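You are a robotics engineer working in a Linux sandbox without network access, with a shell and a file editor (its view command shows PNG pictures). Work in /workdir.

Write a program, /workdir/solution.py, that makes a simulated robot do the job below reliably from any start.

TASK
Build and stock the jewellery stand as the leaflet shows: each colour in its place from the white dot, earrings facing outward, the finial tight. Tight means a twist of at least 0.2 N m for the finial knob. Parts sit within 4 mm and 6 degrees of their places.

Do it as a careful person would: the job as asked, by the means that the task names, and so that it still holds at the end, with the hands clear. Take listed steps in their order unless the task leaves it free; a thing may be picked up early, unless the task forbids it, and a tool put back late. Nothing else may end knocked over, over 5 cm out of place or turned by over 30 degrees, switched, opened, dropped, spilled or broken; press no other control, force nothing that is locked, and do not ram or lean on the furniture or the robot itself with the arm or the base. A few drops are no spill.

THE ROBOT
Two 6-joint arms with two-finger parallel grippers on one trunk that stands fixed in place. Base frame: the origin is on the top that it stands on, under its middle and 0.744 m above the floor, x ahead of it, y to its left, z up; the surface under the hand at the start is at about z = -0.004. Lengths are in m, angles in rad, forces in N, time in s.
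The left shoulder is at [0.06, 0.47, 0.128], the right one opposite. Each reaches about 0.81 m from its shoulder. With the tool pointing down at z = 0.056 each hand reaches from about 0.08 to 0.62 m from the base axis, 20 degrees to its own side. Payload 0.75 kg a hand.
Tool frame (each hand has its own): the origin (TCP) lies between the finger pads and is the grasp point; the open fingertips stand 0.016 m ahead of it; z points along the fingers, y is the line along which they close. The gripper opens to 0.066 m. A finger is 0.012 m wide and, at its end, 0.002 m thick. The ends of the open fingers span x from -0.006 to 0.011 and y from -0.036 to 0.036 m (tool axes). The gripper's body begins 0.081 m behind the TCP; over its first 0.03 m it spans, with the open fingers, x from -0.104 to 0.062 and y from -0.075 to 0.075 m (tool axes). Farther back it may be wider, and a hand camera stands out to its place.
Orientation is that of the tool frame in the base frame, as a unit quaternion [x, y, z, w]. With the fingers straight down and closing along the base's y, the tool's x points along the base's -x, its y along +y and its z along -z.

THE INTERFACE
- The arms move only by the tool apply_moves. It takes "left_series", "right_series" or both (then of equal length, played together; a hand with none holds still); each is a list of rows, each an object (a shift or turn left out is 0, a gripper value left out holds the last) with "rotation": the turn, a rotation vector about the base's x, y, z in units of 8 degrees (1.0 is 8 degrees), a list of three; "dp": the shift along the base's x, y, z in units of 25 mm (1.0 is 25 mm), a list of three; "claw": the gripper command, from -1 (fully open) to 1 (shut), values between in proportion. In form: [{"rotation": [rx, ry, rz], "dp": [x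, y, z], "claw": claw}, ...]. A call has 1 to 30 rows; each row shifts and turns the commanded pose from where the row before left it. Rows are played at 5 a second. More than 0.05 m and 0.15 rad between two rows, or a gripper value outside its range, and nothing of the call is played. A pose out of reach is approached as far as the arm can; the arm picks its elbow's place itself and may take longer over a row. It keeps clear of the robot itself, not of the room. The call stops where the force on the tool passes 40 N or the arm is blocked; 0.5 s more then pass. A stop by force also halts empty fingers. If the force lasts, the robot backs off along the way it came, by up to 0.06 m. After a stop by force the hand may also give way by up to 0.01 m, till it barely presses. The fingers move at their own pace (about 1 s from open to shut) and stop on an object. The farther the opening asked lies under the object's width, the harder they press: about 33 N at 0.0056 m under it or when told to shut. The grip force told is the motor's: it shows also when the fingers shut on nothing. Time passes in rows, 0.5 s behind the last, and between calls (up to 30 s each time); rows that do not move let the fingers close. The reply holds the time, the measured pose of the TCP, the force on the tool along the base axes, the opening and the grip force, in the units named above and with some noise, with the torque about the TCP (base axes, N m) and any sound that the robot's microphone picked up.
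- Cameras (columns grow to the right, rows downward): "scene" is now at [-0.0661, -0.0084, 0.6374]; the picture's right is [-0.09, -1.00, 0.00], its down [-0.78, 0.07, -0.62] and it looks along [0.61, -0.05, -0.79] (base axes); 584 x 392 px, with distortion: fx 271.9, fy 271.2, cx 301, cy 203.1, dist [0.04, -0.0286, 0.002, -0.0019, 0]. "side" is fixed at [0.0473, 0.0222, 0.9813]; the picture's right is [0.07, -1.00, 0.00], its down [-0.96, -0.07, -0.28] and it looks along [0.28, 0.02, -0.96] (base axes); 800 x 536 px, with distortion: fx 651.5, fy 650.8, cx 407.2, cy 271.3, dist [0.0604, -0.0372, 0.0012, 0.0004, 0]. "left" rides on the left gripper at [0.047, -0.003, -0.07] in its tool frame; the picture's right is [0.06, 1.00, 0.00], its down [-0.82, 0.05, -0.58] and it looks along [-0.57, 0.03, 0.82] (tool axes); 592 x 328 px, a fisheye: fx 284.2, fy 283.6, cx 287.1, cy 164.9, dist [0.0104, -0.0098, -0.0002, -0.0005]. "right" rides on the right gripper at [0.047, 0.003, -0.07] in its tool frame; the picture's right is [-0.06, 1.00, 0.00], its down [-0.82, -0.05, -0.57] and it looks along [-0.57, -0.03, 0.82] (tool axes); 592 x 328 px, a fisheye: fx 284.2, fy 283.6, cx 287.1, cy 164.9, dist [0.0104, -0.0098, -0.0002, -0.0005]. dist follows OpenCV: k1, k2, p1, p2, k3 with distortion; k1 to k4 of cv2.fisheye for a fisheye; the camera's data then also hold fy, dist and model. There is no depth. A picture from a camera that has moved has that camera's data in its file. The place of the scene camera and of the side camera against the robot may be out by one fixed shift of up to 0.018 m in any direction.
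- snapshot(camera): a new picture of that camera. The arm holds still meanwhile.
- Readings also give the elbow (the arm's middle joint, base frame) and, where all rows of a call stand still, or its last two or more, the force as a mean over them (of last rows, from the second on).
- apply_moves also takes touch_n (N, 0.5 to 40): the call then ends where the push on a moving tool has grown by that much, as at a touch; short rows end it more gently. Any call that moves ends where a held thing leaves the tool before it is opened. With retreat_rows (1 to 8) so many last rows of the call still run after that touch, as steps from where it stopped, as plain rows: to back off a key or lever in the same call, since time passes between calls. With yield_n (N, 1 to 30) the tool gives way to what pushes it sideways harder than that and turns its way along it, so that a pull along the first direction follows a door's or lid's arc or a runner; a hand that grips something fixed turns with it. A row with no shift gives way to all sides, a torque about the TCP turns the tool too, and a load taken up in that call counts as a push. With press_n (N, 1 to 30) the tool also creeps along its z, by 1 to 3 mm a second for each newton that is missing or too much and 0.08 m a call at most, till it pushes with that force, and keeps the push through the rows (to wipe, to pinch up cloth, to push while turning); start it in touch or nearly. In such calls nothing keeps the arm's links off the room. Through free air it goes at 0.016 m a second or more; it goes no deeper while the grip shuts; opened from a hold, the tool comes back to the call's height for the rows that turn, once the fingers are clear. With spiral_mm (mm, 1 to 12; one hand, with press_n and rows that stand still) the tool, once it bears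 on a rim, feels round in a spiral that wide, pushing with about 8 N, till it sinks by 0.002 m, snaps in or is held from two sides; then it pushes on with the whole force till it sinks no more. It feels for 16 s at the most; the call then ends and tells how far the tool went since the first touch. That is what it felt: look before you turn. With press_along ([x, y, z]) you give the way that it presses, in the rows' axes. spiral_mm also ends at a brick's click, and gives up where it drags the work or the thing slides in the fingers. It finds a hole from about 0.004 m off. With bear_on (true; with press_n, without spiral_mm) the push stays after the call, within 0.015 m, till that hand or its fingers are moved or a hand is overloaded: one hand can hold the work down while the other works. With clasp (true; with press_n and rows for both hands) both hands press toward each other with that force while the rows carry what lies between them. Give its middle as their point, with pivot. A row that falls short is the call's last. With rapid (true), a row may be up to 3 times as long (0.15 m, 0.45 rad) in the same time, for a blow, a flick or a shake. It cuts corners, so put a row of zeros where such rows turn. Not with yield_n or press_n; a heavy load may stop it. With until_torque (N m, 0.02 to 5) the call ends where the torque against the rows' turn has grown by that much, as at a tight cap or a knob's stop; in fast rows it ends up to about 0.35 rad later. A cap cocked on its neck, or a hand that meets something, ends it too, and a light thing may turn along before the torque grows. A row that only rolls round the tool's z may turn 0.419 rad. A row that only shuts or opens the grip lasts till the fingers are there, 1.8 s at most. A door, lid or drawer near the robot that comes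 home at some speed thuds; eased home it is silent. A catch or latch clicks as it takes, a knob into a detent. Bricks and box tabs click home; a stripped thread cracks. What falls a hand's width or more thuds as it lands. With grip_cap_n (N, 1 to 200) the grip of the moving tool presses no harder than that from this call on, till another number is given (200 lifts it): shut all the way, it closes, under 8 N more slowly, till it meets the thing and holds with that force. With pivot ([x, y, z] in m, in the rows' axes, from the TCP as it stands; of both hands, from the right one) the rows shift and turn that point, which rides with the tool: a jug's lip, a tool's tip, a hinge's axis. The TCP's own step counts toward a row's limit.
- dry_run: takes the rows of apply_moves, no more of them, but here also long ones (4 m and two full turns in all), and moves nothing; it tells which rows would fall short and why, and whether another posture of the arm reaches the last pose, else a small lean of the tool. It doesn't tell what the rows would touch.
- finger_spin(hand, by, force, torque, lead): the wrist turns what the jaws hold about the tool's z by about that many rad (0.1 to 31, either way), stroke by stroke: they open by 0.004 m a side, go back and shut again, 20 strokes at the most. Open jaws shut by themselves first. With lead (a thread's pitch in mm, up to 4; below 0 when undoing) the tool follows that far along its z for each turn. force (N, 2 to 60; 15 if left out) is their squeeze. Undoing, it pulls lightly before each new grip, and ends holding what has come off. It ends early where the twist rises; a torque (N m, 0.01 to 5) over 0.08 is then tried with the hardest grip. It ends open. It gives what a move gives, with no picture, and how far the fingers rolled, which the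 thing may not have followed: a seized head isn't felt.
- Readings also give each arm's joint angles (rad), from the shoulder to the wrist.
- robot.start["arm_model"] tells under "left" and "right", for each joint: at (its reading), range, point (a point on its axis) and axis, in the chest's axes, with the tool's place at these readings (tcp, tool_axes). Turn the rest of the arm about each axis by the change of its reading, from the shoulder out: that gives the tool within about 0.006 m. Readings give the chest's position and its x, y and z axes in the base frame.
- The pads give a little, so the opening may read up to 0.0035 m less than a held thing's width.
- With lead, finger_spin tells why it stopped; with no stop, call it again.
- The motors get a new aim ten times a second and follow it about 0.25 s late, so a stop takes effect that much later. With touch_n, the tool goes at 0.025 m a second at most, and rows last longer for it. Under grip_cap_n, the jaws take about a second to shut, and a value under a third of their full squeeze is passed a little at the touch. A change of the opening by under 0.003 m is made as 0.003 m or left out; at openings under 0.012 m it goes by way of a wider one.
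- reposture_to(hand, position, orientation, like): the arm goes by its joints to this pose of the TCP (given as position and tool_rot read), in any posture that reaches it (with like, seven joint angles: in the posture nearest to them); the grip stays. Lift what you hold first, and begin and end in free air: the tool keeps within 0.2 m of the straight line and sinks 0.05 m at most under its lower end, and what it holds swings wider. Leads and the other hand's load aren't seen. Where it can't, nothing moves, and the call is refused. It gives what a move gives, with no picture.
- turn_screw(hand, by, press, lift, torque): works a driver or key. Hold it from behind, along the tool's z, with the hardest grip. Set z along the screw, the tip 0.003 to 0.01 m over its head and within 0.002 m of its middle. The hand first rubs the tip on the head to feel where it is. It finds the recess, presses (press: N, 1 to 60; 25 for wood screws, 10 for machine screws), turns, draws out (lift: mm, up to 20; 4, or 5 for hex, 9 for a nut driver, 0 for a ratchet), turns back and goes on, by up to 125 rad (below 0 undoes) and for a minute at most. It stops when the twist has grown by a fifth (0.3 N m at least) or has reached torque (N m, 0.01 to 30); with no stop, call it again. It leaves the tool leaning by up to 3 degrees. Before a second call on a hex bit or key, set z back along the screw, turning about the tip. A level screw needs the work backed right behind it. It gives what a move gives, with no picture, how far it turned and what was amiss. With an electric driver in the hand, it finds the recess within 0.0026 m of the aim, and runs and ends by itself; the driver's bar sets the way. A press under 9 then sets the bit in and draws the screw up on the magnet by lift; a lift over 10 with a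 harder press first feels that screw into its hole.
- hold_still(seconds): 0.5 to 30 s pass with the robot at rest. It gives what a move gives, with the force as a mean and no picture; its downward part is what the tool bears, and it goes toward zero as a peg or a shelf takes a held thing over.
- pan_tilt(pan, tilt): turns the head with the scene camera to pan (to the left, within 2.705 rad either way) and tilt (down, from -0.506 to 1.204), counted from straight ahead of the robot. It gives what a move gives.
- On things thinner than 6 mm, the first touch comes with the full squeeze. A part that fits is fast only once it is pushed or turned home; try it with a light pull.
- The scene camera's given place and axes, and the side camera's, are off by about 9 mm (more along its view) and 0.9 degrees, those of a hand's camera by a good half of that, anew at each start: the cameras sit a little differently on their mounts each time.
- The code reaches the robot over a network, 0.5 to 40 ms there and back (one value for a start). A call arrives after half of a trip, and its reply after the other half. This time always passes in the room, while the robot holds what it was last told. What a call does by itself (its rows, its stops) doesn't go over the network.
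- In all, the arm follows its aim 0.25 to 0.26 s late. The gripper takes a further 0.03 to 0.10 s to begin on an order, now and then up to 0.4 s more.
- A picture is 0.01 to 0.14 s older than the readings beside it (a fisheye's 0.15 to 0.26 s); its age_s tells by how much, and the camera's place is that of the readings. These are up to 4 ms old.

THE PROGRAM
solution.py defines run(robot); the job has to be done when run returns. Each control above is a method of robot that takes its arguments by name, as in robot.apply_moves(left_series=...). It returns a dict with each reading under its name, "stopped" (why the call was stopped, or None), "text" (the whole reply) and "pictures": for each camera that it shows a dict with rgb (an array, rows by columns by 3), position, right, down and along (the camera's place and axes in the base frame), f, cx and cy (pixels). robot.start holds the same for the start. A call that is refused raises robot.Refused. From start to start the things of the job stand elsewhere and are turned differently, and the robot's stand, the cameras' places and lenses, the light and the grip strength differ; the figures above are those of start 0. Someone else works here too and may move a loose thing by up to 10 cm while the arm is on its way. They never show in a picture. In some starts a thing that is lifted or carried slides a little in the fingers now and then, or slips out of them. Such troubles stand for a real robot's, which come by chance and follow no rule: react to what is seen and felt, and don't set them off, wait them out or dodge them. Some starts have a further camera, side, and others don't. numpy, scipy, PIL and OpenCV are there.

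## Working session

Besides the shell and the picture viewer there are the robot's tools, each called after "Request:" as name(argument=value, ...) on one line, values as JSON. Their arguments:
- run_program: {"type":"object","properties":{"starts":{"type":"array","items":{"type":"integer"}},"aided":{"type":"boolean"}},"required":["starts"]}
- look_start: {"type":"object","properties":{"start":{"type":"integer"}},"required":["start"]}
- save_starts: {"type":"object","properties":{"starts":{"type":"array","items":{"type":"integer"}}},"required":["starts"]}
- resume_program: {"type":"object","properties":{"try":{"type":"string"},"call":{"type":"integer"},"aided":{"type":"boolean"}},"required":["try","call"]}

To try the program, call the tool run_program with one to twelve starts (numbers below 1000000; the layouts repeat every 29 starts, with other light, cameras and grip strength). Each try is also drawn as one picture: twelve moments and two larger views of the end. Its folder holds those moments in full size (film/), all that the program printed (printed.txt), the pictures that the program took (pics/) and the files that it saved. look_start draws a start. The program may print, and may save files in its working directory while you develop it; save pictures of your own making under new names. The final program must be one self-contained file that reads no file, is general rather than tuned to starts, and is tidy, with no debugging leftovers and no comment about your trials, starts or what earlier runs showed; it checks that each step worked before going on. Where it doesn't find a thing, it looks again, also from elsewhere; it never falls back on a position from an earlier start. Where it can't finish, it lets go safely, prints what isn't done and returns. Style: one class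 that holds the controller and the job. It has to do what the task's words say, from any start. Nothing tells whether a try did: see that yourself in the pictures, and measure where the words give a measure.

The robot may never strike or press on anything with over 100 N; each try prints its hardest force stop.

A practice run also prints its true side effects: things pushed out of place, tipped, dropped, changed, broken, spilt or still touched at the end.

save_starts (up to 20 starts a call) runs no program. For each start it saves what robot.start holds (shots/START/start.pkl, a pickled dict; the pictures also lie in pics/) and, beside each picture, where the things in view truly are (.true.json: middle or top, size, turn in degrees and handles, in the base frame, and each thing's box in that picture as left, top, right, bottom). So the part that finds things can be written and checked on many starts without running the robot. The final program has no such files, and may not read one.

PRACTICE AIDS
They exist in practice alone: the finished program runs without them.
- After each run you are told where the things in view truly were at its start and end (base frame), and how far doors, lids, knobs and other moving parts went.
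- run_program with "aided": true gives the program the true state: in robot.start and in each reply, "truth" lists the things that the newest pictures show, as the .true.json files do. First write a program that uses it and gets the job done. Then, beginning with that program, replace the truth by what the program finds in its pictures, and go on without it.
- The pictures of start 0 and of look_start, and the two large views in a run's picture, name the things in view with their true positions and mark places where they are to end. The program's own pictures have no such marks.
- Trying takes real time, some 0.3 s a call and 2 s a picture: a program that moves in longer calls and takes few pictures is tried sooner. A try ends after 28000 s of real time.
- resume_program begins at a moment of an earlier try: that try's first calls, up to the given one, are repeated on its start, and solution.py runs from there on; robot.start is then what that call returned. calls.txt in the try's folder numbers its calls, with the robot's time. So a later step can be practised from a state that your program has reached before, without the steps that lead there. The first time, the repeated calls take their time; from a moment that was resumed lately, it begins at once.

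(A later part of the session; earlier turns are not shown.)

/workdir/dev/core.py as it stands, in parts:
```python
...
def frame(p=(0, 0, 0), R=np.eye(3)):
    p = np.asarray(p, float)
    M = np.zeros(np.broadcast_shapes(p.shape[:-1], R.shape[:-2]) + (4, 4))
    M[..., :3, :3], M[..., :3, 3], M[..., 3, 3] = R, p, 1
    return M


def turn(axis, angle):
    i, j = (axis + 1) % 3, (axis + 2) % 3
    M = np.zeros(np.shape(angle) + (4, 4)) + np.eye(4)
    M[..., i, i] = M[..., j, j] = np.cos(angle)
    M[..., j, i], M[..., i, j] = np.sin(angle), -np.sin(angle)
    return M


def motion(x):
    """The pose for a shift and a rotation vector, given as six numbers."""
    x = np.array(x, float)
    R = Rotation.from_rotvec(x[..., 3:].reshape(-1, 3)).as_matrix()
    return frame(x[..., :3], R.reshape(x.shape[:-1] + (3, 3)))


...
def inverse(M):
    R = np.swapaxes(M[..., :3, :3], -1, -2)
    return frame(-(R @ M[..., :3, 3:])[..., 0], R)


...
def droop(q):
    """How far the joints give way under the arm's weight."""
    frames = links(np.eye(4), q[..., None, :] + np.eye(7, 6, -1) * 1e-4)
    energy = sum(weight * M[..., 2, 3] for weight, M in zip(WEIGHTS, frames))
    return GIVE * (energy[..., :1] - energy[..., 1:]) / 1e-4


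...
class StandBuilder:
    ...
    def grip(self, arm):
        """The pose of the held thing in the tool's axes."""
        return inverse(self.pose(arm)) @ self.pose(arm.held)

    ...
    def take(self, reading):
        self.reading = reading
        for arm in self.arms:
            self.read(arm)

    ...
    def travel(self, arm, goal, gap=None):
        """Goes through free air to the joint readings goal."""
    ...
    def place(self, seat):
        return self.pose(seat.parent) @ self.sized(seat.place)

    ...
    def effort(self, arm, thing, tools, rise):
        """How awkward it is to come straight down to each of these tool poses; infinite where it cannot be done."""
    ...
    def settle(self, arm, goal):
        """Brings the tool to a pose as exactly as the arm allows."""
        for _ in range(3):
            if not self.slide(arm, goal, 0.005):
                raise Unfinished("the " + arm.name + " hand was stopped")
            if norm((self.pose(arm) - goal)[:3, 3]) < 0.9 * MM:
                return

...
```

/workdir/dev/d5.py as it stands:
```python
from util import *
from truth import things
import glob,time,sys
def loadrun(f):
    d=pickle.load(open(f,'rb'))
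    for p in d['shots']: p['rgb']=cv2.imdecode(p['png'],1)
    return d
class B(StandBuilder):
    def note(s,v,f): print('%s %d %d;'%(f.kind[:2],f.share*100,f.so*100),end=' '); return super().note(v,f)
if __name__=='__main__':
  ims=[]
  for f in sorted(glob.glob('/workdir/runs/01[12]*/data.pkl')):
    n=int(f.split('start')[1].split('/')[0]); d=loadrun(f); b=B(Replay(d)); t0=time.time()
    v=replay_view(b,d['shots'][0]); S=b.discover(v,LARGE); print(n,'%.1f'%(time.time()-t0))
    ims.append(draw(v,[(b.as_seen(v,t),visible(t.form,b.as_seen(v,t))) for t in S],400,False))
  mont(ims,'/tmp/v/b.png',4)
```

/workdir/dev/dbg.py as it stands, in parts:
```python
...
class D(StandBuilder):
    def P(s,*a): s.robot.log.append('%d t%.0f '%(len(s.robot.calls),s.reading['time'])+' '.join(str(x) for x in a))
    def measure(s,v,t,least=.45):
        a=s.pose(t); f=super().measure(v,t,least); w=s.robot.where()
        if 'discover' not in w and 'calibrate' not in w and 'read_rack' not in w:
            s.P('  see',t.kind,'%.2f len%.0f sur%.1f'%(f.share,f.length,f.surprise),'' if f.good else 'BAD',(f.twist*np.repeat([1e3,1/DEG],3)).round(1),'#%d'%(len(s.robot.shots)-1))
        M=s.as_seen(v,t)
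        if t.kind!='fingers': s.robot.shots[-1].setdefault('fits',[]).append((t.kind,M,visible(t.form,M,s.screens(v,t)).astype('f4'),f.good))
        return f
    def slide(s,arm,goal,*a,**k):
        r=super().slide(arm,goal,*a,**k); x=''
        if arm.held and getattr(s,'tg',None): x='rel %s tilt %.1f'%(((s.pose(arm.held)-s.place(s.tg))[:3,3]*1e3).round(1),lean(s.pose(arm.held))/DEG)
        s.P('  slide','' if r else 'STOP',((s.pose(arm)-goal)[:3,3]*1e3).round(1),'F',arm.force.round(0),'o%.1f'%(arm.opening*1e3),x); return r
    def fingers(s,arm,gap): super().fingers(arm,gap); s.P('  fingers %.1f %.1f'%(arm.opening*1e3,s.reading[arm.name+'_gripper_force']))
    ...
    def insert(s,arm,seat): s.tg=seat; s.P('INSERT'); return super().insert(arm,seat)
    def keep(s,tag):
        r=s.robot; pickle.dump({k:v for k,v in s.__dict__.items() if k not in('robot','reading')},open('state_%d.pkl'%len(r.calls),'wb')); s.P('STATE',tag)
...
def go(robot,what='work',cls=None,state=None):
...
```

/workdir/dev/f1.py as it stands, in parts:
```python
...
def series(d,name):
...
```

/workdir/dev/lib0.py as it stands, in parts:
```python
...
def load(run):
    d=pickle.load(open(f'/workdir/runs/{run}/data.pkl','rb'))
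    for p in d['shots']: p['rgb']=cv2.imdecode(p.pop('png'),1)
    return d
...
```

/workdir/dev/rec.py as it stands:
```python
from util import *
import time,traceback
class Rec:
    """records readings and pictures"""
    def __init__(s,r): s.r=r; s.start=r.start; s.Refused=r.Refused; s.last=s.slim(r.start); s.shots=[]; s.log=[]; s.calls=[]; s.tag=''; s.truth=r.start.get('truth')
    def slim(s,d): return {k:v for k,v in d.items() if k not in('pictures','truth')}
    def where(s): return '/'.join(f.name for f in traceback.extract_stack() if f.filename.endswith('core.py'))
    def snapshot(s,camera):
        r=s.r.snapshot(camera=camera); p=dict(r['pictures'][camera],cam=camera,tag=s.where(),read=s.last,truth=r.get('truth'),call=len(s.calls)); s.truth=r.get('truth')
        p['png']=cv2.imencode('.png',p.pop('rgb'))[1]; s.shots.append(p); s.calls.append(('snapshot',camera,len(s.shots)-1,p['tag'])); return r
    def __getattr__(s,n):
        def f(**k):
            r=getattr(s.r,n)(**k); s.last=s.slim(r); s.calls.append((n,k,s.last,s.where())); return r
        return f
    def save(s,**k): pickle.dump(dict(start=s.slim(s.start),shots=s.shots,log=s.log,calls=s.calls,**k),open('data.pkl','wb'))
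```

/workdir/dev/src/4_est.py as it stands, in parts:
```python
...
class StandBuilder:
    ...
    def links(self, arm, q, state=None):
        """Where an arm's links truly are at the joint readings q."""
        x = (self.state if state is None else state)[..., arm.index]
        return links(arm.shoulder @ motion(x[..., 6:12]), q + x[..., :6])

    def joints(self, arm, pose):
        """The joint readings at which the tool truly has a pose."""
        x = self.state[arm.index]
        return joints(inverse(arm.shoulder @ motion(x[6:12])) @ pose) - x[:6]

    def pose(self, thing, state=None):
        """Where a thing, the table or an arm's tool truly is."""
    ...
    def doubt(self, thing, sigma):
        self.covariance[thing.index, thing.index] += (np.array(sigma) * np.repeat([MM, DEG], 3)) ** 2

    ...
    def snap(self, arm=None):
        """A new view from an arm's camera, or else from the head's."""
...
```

View /tmp/v/b.png

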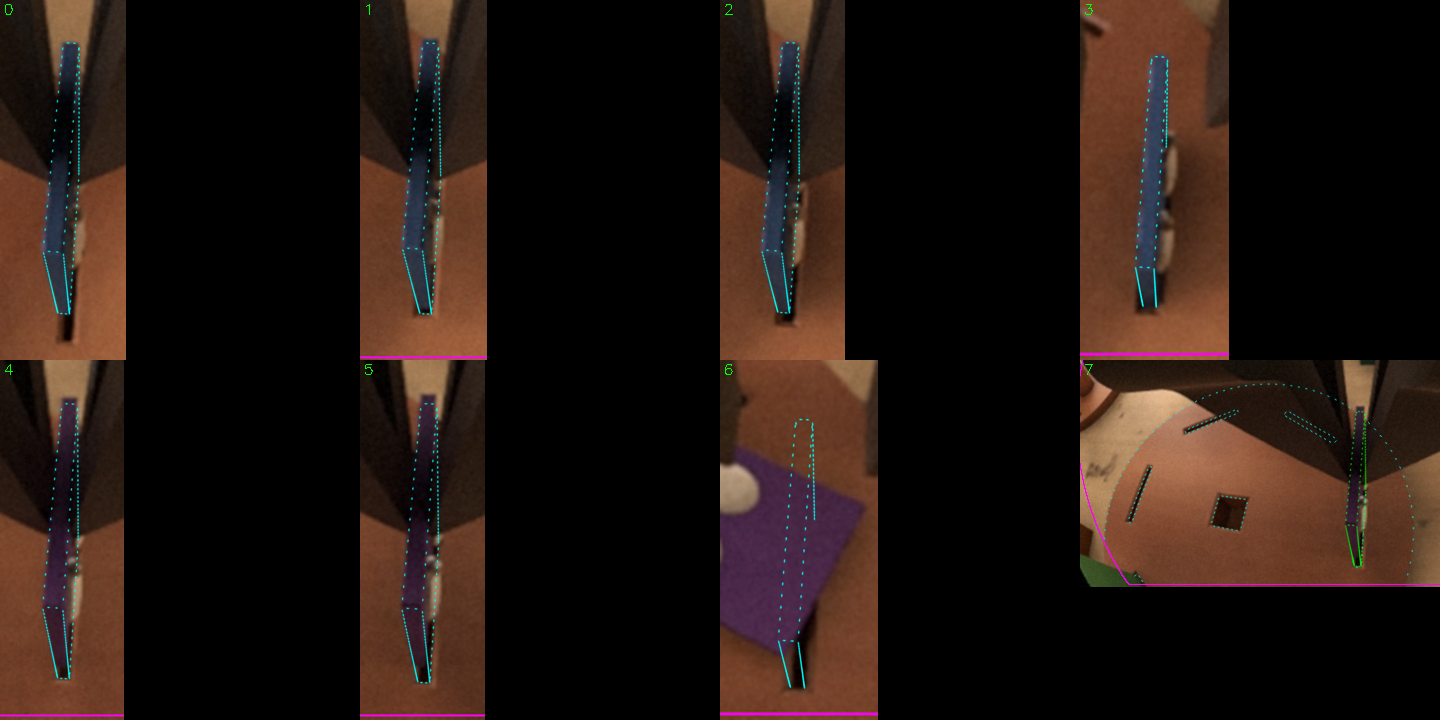

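```bash
cd /workdir/dev && cat > f4.py <<'E'
from f1 import *
from scipy.optimize import least_squares
d=pickle.load(open('/workdir/runs/017_start17/data.pkl','rb'))
for name in('left','right'):
    a,S=series(d,name); S=[s for s in S if 'fingers' not in s[3]][1:]; I=inverse(a.shoulder)
    free=np.array([('travel' in s[3] or 'settle' in s[3]) for s in S]); tr=np.array(['travel' in s[3] for s in S])
    M=np.array([s[0][-1] for s in S]); Q=np.array([s[2] for s in S]); Q0=np.array([s[1] for s in S]); G=droop(Q)
    dq=np.array([joints(I@s[0][-1])-joints(I@s[0][-6]) if len(s[0])>7 else s[2]-s[1] for s in S]); lag=np.sign(dq); W=(abs(dq)>.004)*free[:,None]
    def res(x): return ((joints(I@frame(M[:,:3,3]+x[:3],M[:,:3,:3]@motion(x[:6])[:3,:3]))-Q+G*x[6:12]-lag*np.where(tr[:,None],x[12:18],x[18:24]))*1e3)
    r=least_squares(lambda x:np.r_[(res(x)*W).ravel(),x[6:12]-1],np.r_[np.zeros(6),np.ones(6),FRICTION_LAG,FRICTION_LAG],loss='soft_l1'); R=res(r.x)
    print(name[0],len(S),'off',(r.x[:6]*1e3).round(1),'g',r.x[7:11].round(2),'fr travel',(r.x[12:18]*1e3).round(1),'slide',(r.x[18:]*1e3).round(1))
    for m in (tr,~tr): print('  sd',np.sqrt((R**2*W)[m].sum(0)/W[m].sum(0)).round(1))
    if name=='left':
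        k=np.where(free)[0]; E=np.array([(links(a.shoulder,q+e/1e3)[-1]-links(a.shoulder,q)[-1])[:3,3]*1e3 for q,e in zip(Q[k],(R*W)[k])]); print(E[:len(E)//8*8].reshape(-1,8,3).mean(1).T.round(1))
E
OPENBLAS_NUM_THREADS=1 python f4.py;  awk '/PICK card blue/,/PICK post/' ../runs/017_start17/log.txt | cut -d' ' -f3- | cut -c1-80 | head -24
```

```text
l 127 off [ 0.7 -1.7 -1.3 -2.   2.6 -1.2] g [0.98 1.05 1.   0.02] fr travel [ 2.  12.5  8.9  3.   4.3  3.2] slide [ 2.4 13.5  8.7  0.4  3.   0.2]
  sd [4.6 5.1 5.1 2.2 5.9 4.4]
  sd [3.4 7.9 3.7 2.5 4.  4.6]
[[-0.2  0.2  0.5  0.3 -0.  -0.1 -0.1 -0.3 -0.2 -0.2 -0. ]
 [-0.7 -0.4  0.  -0.5 -0.4 -0.2 -0.1  0.1  0.2  0.5 -0. ]
 [ 0.9 -0.3  0.3 -0.1  0.4 -0.6  0.4 -0.7  0.8  1.4  0.5]]
r 46 off [ 0.7  0.6 -2.5  2.4  2.5 -2.3] g [0.86 1.11 0.79 0.8 ] fr travel [ 2.  16.2  6.7  1.5  2.9  4.7] slide [ 0.4 17.8  4.1 -3.7  1.1  3.5]
  sd [2.8 3.1 2.4 2.6 2.3 4.7]
  sd [0.3 2.4 4.  4.1 2.6 5.1]
PICK card blue left tilt -0
  see card 0.81 len258 sur0.9  [ 0.   0.1  0.1 -0.2 -0.1 -0.2] #45
  slide  [-0.3  0.2 -2. ] F [-0. -0.  3.] o17.1 
  slide  [-0.6  0.8  0. ] F [ 3. -1. -3.] o17.1 
  slide  [ 0.5 -0.5 -1.9] F [-3.  2. -0.] o17.1 
  see card 0.81 len231 sur0.5  [ 0.  -0.1 -0.  -0.  -0.  -0.1] #46
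  slide  [ 0.3  0.4 -1.8] F [-0. -1.  3.] o17.1 
  slide  [0.3 0.4 1.1] F [ 1.  0. -4.] o17.1 
  slide  [ 0.2 -0.5  0. ] F [-3.  1.  0.] o17.1 
  see card 0.79 len263 sur0.5  [-0.   0.1 -0.   0.1  0.   0. ] #47
  fingers 2.6 32.9
  slide  [ 1.1 -0.9  1.1] F [ 0. -1. -4.] o2.6 
INSERT
  see base 0.75 len661 sur1.0  [-0.1  0.6 -0.4  0.  -0.   0. ] #48
  see card 0.70 len184 sur0.6  [-0.5 -0.4  0.1 -0.3  0.2  0.1] #48
  slide  [0.6 0.6 0.9] F [ 1. -1.  2.] o2.6 rel [ 0.9  0.2 20. ] tilt 0.5
  slide  [0.5 0.4 0.8] F [-2.  6. -1.] o2.6 rel [ 0.7  0.4 19.9] tilt 0.2
  slide  [-0.1  0.4  0.5] F [-1.  4.  0.] o2.6 rel [-0.1  0.3 19.6] tilt 0.1
  see base 0.68 len627 sur0.8  [ 0.1  0.   0.1 -0.1 -0.   0.1] #49
  see card 0.59 len190 sur1.6  [-1.4 -0.6  0.  -0.7  1.1 -0.1] #49
  slide  [-0.1  0.4 -2.9] F [ 2. -7.  0.] o2.6 rel [-0.1  0.9 14.3] tilt 0.4
  slide  [-0.2 -0.8 -1.7] F [ 2. -6. -0.] o2.6 rel [-0.3 -0.8 15.4] tilt 0.1
  slide  [ 1.   0.2 -1.4] F [ 1. -4. -1.] o2.6 rel [ 1.3  0.4 15.7] tilt 0.4
  slide  [0.5 0.4 3.2] F [ 0. -1.  5.] o2.6 rel [ 0.8  0.6 11.3] tilt 0.3
```

```bash
cd /workdir
cat > solution.py <<'E'
import os; os.environ['OPENBLAS_NUM_THREADS']='1'
import sys; sys.path.insert(0,'/workdir/dev')
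from dbg import *
class X(D):
    def work(s):
        arm=s.active; th=arm.held; seat=s.tg=Record(parent=s.the('post'),place=at(0,0,191),depth=.009)
        twins=turn(2,np.arange(24)*15*DEG); grip=s.grip(arm); arm.held=None
        c=s.effort(arm,th,s.place(seat)@twins@inverse(grip),.027); arm.held=th; s.P(c.round(1))
        k=np.argmin(sum(np.roll(c,j) for j in range(7))); a0=k*15*DEG
        tool=lambda h,a: frame(UP*h)@s.place(seat)@turn(2,a0-a)@inverse(s.grip(arm))
        s.travel(arm,s.joints(arm,tool(.027,0)))
        for h in (.016,.012):
            v=s.snap(arm); s.measure(v,s.the('sign')); s.measure(v,th); s.settle(arm,tool(h,0))
        for h in (.009,.006,.003): s.slide(arm,tool(h,0),.002,free=False)
        s.measure(s.snap(arm),th)
        for stroke in range(16):
            for a in (30,60,90):
                h=(s.pose(th)-s.place(seat))[2,3]
                ok=s.slide(arm,tool(h-.003,a*DEG),.015,free=False,until_torque=.15); s.P('M',s.reading['right_moment'],s.reading['stopped'],[l for l in s.reading['text'].split('\n') if 'sound' in l or 'hear' in l])
                if not ok: break
            if not ok: break
            s.slide(arm,s.pose(arm),free=False); s.fingers(arm,.04); s.measure(s.snap(arm),s.the('sign')); s.slide(arm,tool(h,0),.02); s.settle(arm,tool(h,0)); s.fingers(arm,0); s.doubt(th,[.5]*6); s.measure(s.snap(arm),th)
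        s.take(s.robot.hold_still(seconds=.5)); s.P(s.reading['text']); s.keep('tight')
def run(robot): go(robot,cls=X,state='017_start17/state_275.pkl')
E
```

```text
(no output)
```

Request:
resume_program(try="017_start17", call=275, aided=true)

```text
start 17: the program ran to its end; ended at 814 s after 190 calls; force stops 0; side effects: js finial is still touched; picture: runs/018_start17/film.png
truly, at the start (base frame, m): jewellery stand base middle [0.23, 0.054, 0.01], turned 80.0 degrees; stand post middle [0.364, 0.076, 0.092], turned -81.0 degrees; ring tier middle [0.373, 0.275, 0.027], turned 153.0 degrees; header sign middle [0.363, -0.072, 0.01], turned -96.0 degrees; ring cone middle [0.47, -0.243, 0.021], turned -62.0 degrees; resin ring middle [0.423, -0.262, 0.002], turned -88.0 degrees; ring cone middle [0.172, -0.235, 0.021], turned 95.0 degrees; resin ring middle [0.086, -0.154, 0.002], turned 92.0 degrees; ring cone middle [0.419, -0.304, 0.021], turned -107.0 degrees; resin ring middle [0.445, -0.047, 0.002], turned -97.0 degrees; ring cone middle [0.164, -0.108, 0.021], turned -120.0 degrees; resin ring middle [0.22, -0.126, 0.002], turned 72.0 degrees; drop earring card middle [0.204, 0.284, 0.031], turned -91.0 degrees; drop earring card middle [0.157, 0.218, 0.031], turned -91.0 degrees; drop earring card middle [0.161, 0.352, 0.031], turned -91.0 degrees; drop earring card middle [0.202, 0.216, 0.031], turned -91.0 degrees
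truly, at the end (base frame, m): jewellery stand base middle [0.23, 0.054, 0.01], turned 80.0 degrees; stand post middle [0.23, 0.054, 0.097], turned -101.0 degrees; ring tier middle [0.23, 0.054, 0.129], turned -102.0 degrees; header sign middle [0.23, 0.054, 0.17], turned -101.0 degrees; ring cone middle [0.47, -0.243, 0.021], turned -62.0 degrees; resin ring middle [0.423, -0.262, 0.002], turned -88.0 degrees; ring cone middle [0.172, -0.235, 0.021], turned 95.0 degrees; resin ring middle [0.086, -0.154, 0.002], turned 92.0 degrees; ring cone middle [0.419, -0.304, 0.021], turned -107.0 degrees; resin ring middle [0.445, -0.047, 0.002], turned -97.0 degrees; ring cone middle [0.164, -0.108, 0.021], turned -120.0 degrees; resin ring middle [0.22, -0.126, 0.002], turned 72.0 degrees; drop earring card middle [0.204, 0.284, 0.031], turned -91.0 degrees; drop earring card middle [0.157, 0.218, 0.031], turned -91.0 degrees; drop earring card middle [0.161, 0.352, 0.031], turned -91.0 degrees; drop earring card middle [0.178, 0.099, 0.035], turned -130.0 degrees
fitted 6 cpu 3
```

```bash
cd /workdir; ls runs | tail -2; cut -d' ' -f3- runs/018*/log.txt | cut -c1-120 | head -70
```

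```text
017_start21
018_start17
[inf inf inf inf inf inf inf inf inf inf inf inf inf inf inf 1.9 1.3 1.2 1.1 1.1 1.2 1.3 1.8 inf]
  see sign 0.82 len392 sur0.8  [ 0.3  0.2 -0.4 -0.  -0.   0. ] #0
  see finial 0.69 len292 sur0.6  [ 0.3 -0.3 -0.  -0.3 -0.1 -0. ] #0
  slide  [ 0.   0.  -8.2] F [ 4. 11.  3.] o23.8 rel [ 0.1 -0.3  7.8] tilt 0.6
  slide  [-0.1  0.  -0.6] F [-1. -3. -4.] o23.8 rel [-0.2 -0.  15.4] tilt 0.1
  see sign 0.81 len406 sur1.1  [-0.2  0.  -0.2 -0.1 -0.1 -0. ] #1
  see finial 0.57 len292 sur1.8  [-0.2 -0.2 -0.1  0.1  0.  -0. ] #1
  slide  [ 0.1  0.4 -0.8] F [4. 9. 3.] o23.8 rel [ 0.1  0.2 11.2] tilt 0.2
  slide  [-0.1  0.  -4.5] F [ 4. 10.  3.] o23.8 rel [-0.2 -0.2  4.5] tilt 0.3
  slide  [-0.3  0.4 -1.5] F [4. 9. 4.] o23.8 rel [-0.3  0.4  4.5] tilt 0.1
  slide  [-0.6 -0.4  1.6] F [4. 9. 6.] o23.8 rel [-0.6 -0.2  4.6] tilt 0.4
  see finial 0.70 len297 sur0.9  [ 0.1 -0.1  0.1 -0.   0.1  0. ] #2
  slide  [-0.7  0.1  2.8] F [3. 8. 5.] o23.8 rel [-0.6  0.3  4.5] tilt 0.5
M [-0.11, 0.18, 0.07] None []
  slide  [-0.4 -0.5  3.1] F [-1. -6. -2.] o23.8 rel [-0.3 -0.3  4.5] tilt 0.5
M [0.06, -0.03, 0.08] None []
  slide  [-0.1 -0.8  3.1] F [-2. -8. -3.] o23.8 rel [-0.  -0.8  4.6] tilt 0.3
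M [0.18, -0.04, 0.09] None []
  slide  [-0.1  0.4 -0.1] F [1. 4. 4.] o23.8 rel [-0.1 -0.4  4.5] tilt 0.3
  fingers 39.7 0.0
  see sign 0.76 len414 sur2.6  [-0.2 -0.  -0.5 -0.  -0.4 -0.4] #3
  slide  [ 0.1 -0.7  2.3] F [-4. -8. -4.] o39.7 rel [ 0.1 -0.6  6.8] tilt 0.3
  slide  [ 0.5 -0.3  0.5] F [-3. -8. -3.] o39.7 rel [ 0.5 -0.3  5. ] tilt 0.1
  fingers 23.8 33.4
  see finial 0.75 len292 sur0.6  [ 0.   0.2  0.1 -0.1  0.2  0. ] #4
  slide  [-0.8  0.   3.2] F [3. 7. 6.] o23.8 rel [-0.7  0.4  5.2] tilt 0.8
M [-0.19, 0.18, 0.01] None []
  slide  [-0.4 -0.4  2.9] F [-2. -7. -0.] o23.8 rel [-0.3 -0.2  5.1] tilt 0.6
M [-0.04, 0.06, 0.05] None []
  slide  [ 0.2 -0.3  2.9] F [-1. -8. -2.] o23.8 rel [ 0.3 -0.1  5.1] tilt 0.5
M [0.09, -0.04, 0.09] None []
  slide  [0.3 0.4 0.1] F [1. 5. 6.] o23.8 rel [0.7 0.3 5.1] tilt 0.6
  fingers 39.7 0.0
  see sign 0.79 len456 sur1.1  [-0.1  0.2  0.1  0.  -0.1 -0.1] #5
  slide  [ 0.2 -0.9  1.9] F [-4. -8. -3.] o39.7 rel [ 0.3 -0.8  7. ] tilt 0.4
  slide  [ 0.5 -0.4  1.2] F [-3. -8. -3.] o39.7 rel [ 0.6 -0.2  6.3] tilt 0.4
  slide  [ 0.2 -0.3  1.2] F [-3. -7. -3.] o39.7 rel [ 0.3 -0.1  6.3] tilt 0.4
  slide  [0.3 0.3 0.5] F [-4. -8. -3.] o39.7 rel [0.4 0.5 5.6] tilt 0.4
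  fingers 23.8 33.4
  see finial 0.76 len299 sur3.0  [-0.5 -1.1 -1.2 -0.1  0.2  0. ] #6
  slide  [-0.   0.1  3. ] F [2. 5. 5.] o23.8 rel [-0.1  0.5  4.5] tilt 0.7
M [0.06, -0.08, 0.02] None []
  slide  [ 0.4 -0.2  3. ] F [-2. -7. -0.] o23.8 rel [0.4 0.2 4.5] tilt 0.7
M [0.03, -0.06, 0.08] None []
  slide  [ 1.3 -0.3  3.1] F [-1. -9.  0.] o23.8 rel [1.4 0.2 4.6] tilt 0.9
M [-0.14, -0.14, 0.05] None []
  slide  [ 0.3  0.4 -0.2] F [1. 5. 7.] o23.8 rel [1.9 0.7 4.4] tilt 1.2
  fingers 39.7 0.0
  see sign 0.86 len443 sur1.0  [ 0.2 -0.   0.3  0.   0.   0.1] #7
  slide  [-0.3  0.5  0.3] F [-4. -8. -4.] o39.7 rel [-0.3  0.4  4.9] tilt 0.0
  slide  [-0.6 -0.  -6.4] F [3. 8. 2.] o39.7 rel [-0.9 -0.4 -1.9] tilt 0.7
  slide  [-0.6 -0.  -2.6] F [ 2.  4. -1.] o39.7 rel [-0.8 -0.2  2. ] tilt 0.3
  slide  [-0.1  0.9  0.1] F [-0.  0. -2.] o39.7 rel [-0.1  0.9  4.7] tilt 0.2
  fingers 23.8 32.9
  see finial 0.76 len302 sur1.6  [-0.2 -0.7 -0.5  0.   0.2  0. ] #8
  slide  [-0.2  0.3  3. ] F [3. 8. 5.] o23.8 rel [-0.1  0.5  4. ] tilt 0.5
M [-0.13, 0.06, 0.05] None []
  slide  [0.4 0.3 3. ] F [-2. -7. -0.] o23.8 rel [0.6 0.5 4. ] tilt 0.5
M [0.11, 0.03, 0.06] None []
  slide  [0.1 0.4 3. ] F [-2. -8.  0.] o23.8 rel [0.3 0.4 4. ] tilt 0.2
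M [0.09, 0.0, 0.05] None []
  slide  [-0.7 -0.5  1.1] F [-1. -3. -0.] o23.8 rel [-0.5 -0.1  5.1] tilt 0.1
  fingers 39.7 0.0
  see sign 0.78 len434 sur1.7  [ 0.1 -0.1 -0.3  0.  -0.1 -0.3] #9
  slide  [ 0.6 -0.1  3.3] F [-4. -8. -3.] o39.7 rel [0.6 0.1 7.3] tilt 0.4
  slide  [0.3 0.1 2.1] F [-1. -2. -0.] o39.7 rel [0.5 0.2 6.2] tilt 0.4
  slide  [-0.  -1.   2.8] F [-3. -6. -3.] o39.7 rel [-0.  -1.   6.8] tilt 0.1
  slide  [ 0.4 -0.1  1.2] F [1. 3. 3.] o39.7 rel [ 0.4 -0.1  5.2] tilt 0.2
  fingers 23.8 32.4
  see finial 0.76 len316 sur2.2  [ 0.  -0.3 -1.2  0.   0.   0. ] #10
```

```bash
cd /workdir; wc -l dev/src/*.py dev/*.py; cat solution.py
```

```text
   137 dev/src/1_geom.py
   141 dev/src/2_shapes.py
   227 dev/src/3_vision.py
    32 dev/src/3z_job.py
   171 dev/src/4_est.py
   158 dev/src/5_move.py
   230 dev/src/6_find.py
   171 dev/src/7_hands.py
    35 dev/ba.py
    14 dev/c1.py
    16 dev/c2.py
    31 dev/c3.py
    32 dev/collect.py
  1278 dev/core.py
    24 dev/d1.py
    30 dev/d2.py
    41 dev/d3.py
    12 dev/d4.py
    16 dev/d5.py
    11 dev/d6.py
    29 dev/dbg.py
    13 dev/e1.py
    17 dev/e2.py
    11 dev/e3.py
     4 dev/ed.py
    23 dev/f1.py
     7 dev/f2.py
    10 dev/f3.py
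    14 dev/f4.py
    37 dev/g1.py
    24 dev/g2.py
    36 dev/g3.py
    22 dev/g4.py
    27 dev/g5.py
    17 dev/g6.py
    27 dev/g7.py
    21 dev/geo.py
    10 dev/j1.py
    35 dev/k0.py
    18 dev/l1.py
    25 dev/l2.py
   153 dev/lib0.py
    21 dev/mont.py
    31 dev/p1.py
    10 dev/p2.py
    15 dev/rec.py
    20 dev/rp.py
     8 dev/sh.py
     7 dev/sm.py
     4 dev/sol_dev.py
     8 dev/truth.py
     7 dev/up.py
    38 dev/util.py
   131 dev/vis0.py
  3687 total
import os; os.environ['OPENBLAS_NUM_THREADS']='1'
import sys; sys.path.insert(0,'/workdir/dev')
from dbg import *
class X(D):
    def work(s):
        arm=s.active; th=arm.held; seat=s.tg=Record(parent=s.the('post'),place=at(0,0,191),depth=.009)
        twins=turn(2,np.arange(24)*15*DEG); grip=s.grip(arm); arm.held=None
        c=s.effort(arm,th,s.place(seat)@twins@inverse(grip),.027); arm.held=th; s.P(c.round(1))
        k=np.argmin(sum(np.roll(c,j) for j in range(7))); a0=k*15*DEG
        tool=lambda h,a: frame(UP*h)@s.place(seat)@turn(2,a0-a)@inverse(s.grip(arm))
        s.travel(arm,s.joints(arm,tool(.027,0)))
        for h in (.016,.012):
            v=s.snap(arm); s.measure(v,s.the('sign')); s.measure(v,th); s.settle(arm,tool(h,0))
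        for h in (.009,.006,.003): s.slide(arm,tool(h,0),.002,free=False)
        s.measure(s.snap(arm),th)
        for stroke in range(16):
            for a in (30,60,90):
                h=(s.pose(th)-s.place(seat))[2,3]
                ok=s.slide(arm,tool(h-.003,a*DEG),.015,free=False,until_torque=.15); s.P('M',s.reading['right_moment'],s.reading['stopped'],[l for l in s.reading['text'].split('\n') if 'sound' in l or 'hear' in l])
                if not ok: break
            if not ok: break
            s.slide(arm,s.pose(arm),free=False); s.fingers(arm,.04); s.measure(s.snap(arm),s.the('sign')); s.slide(arm,tool(h,0),.02); s.settle(arm,tool(h,0)); s.fingers(arm,0); s.doubt(th,[.5]*6); s.measure(s.snap(arm),th)
        s.take(s.robot.hold_still(seconds=.5)); s.P(s.reading['text']); s.keep('tight')
def run(robot): go(robot,cls=X,state='017_start17/state_275.pkl')
```

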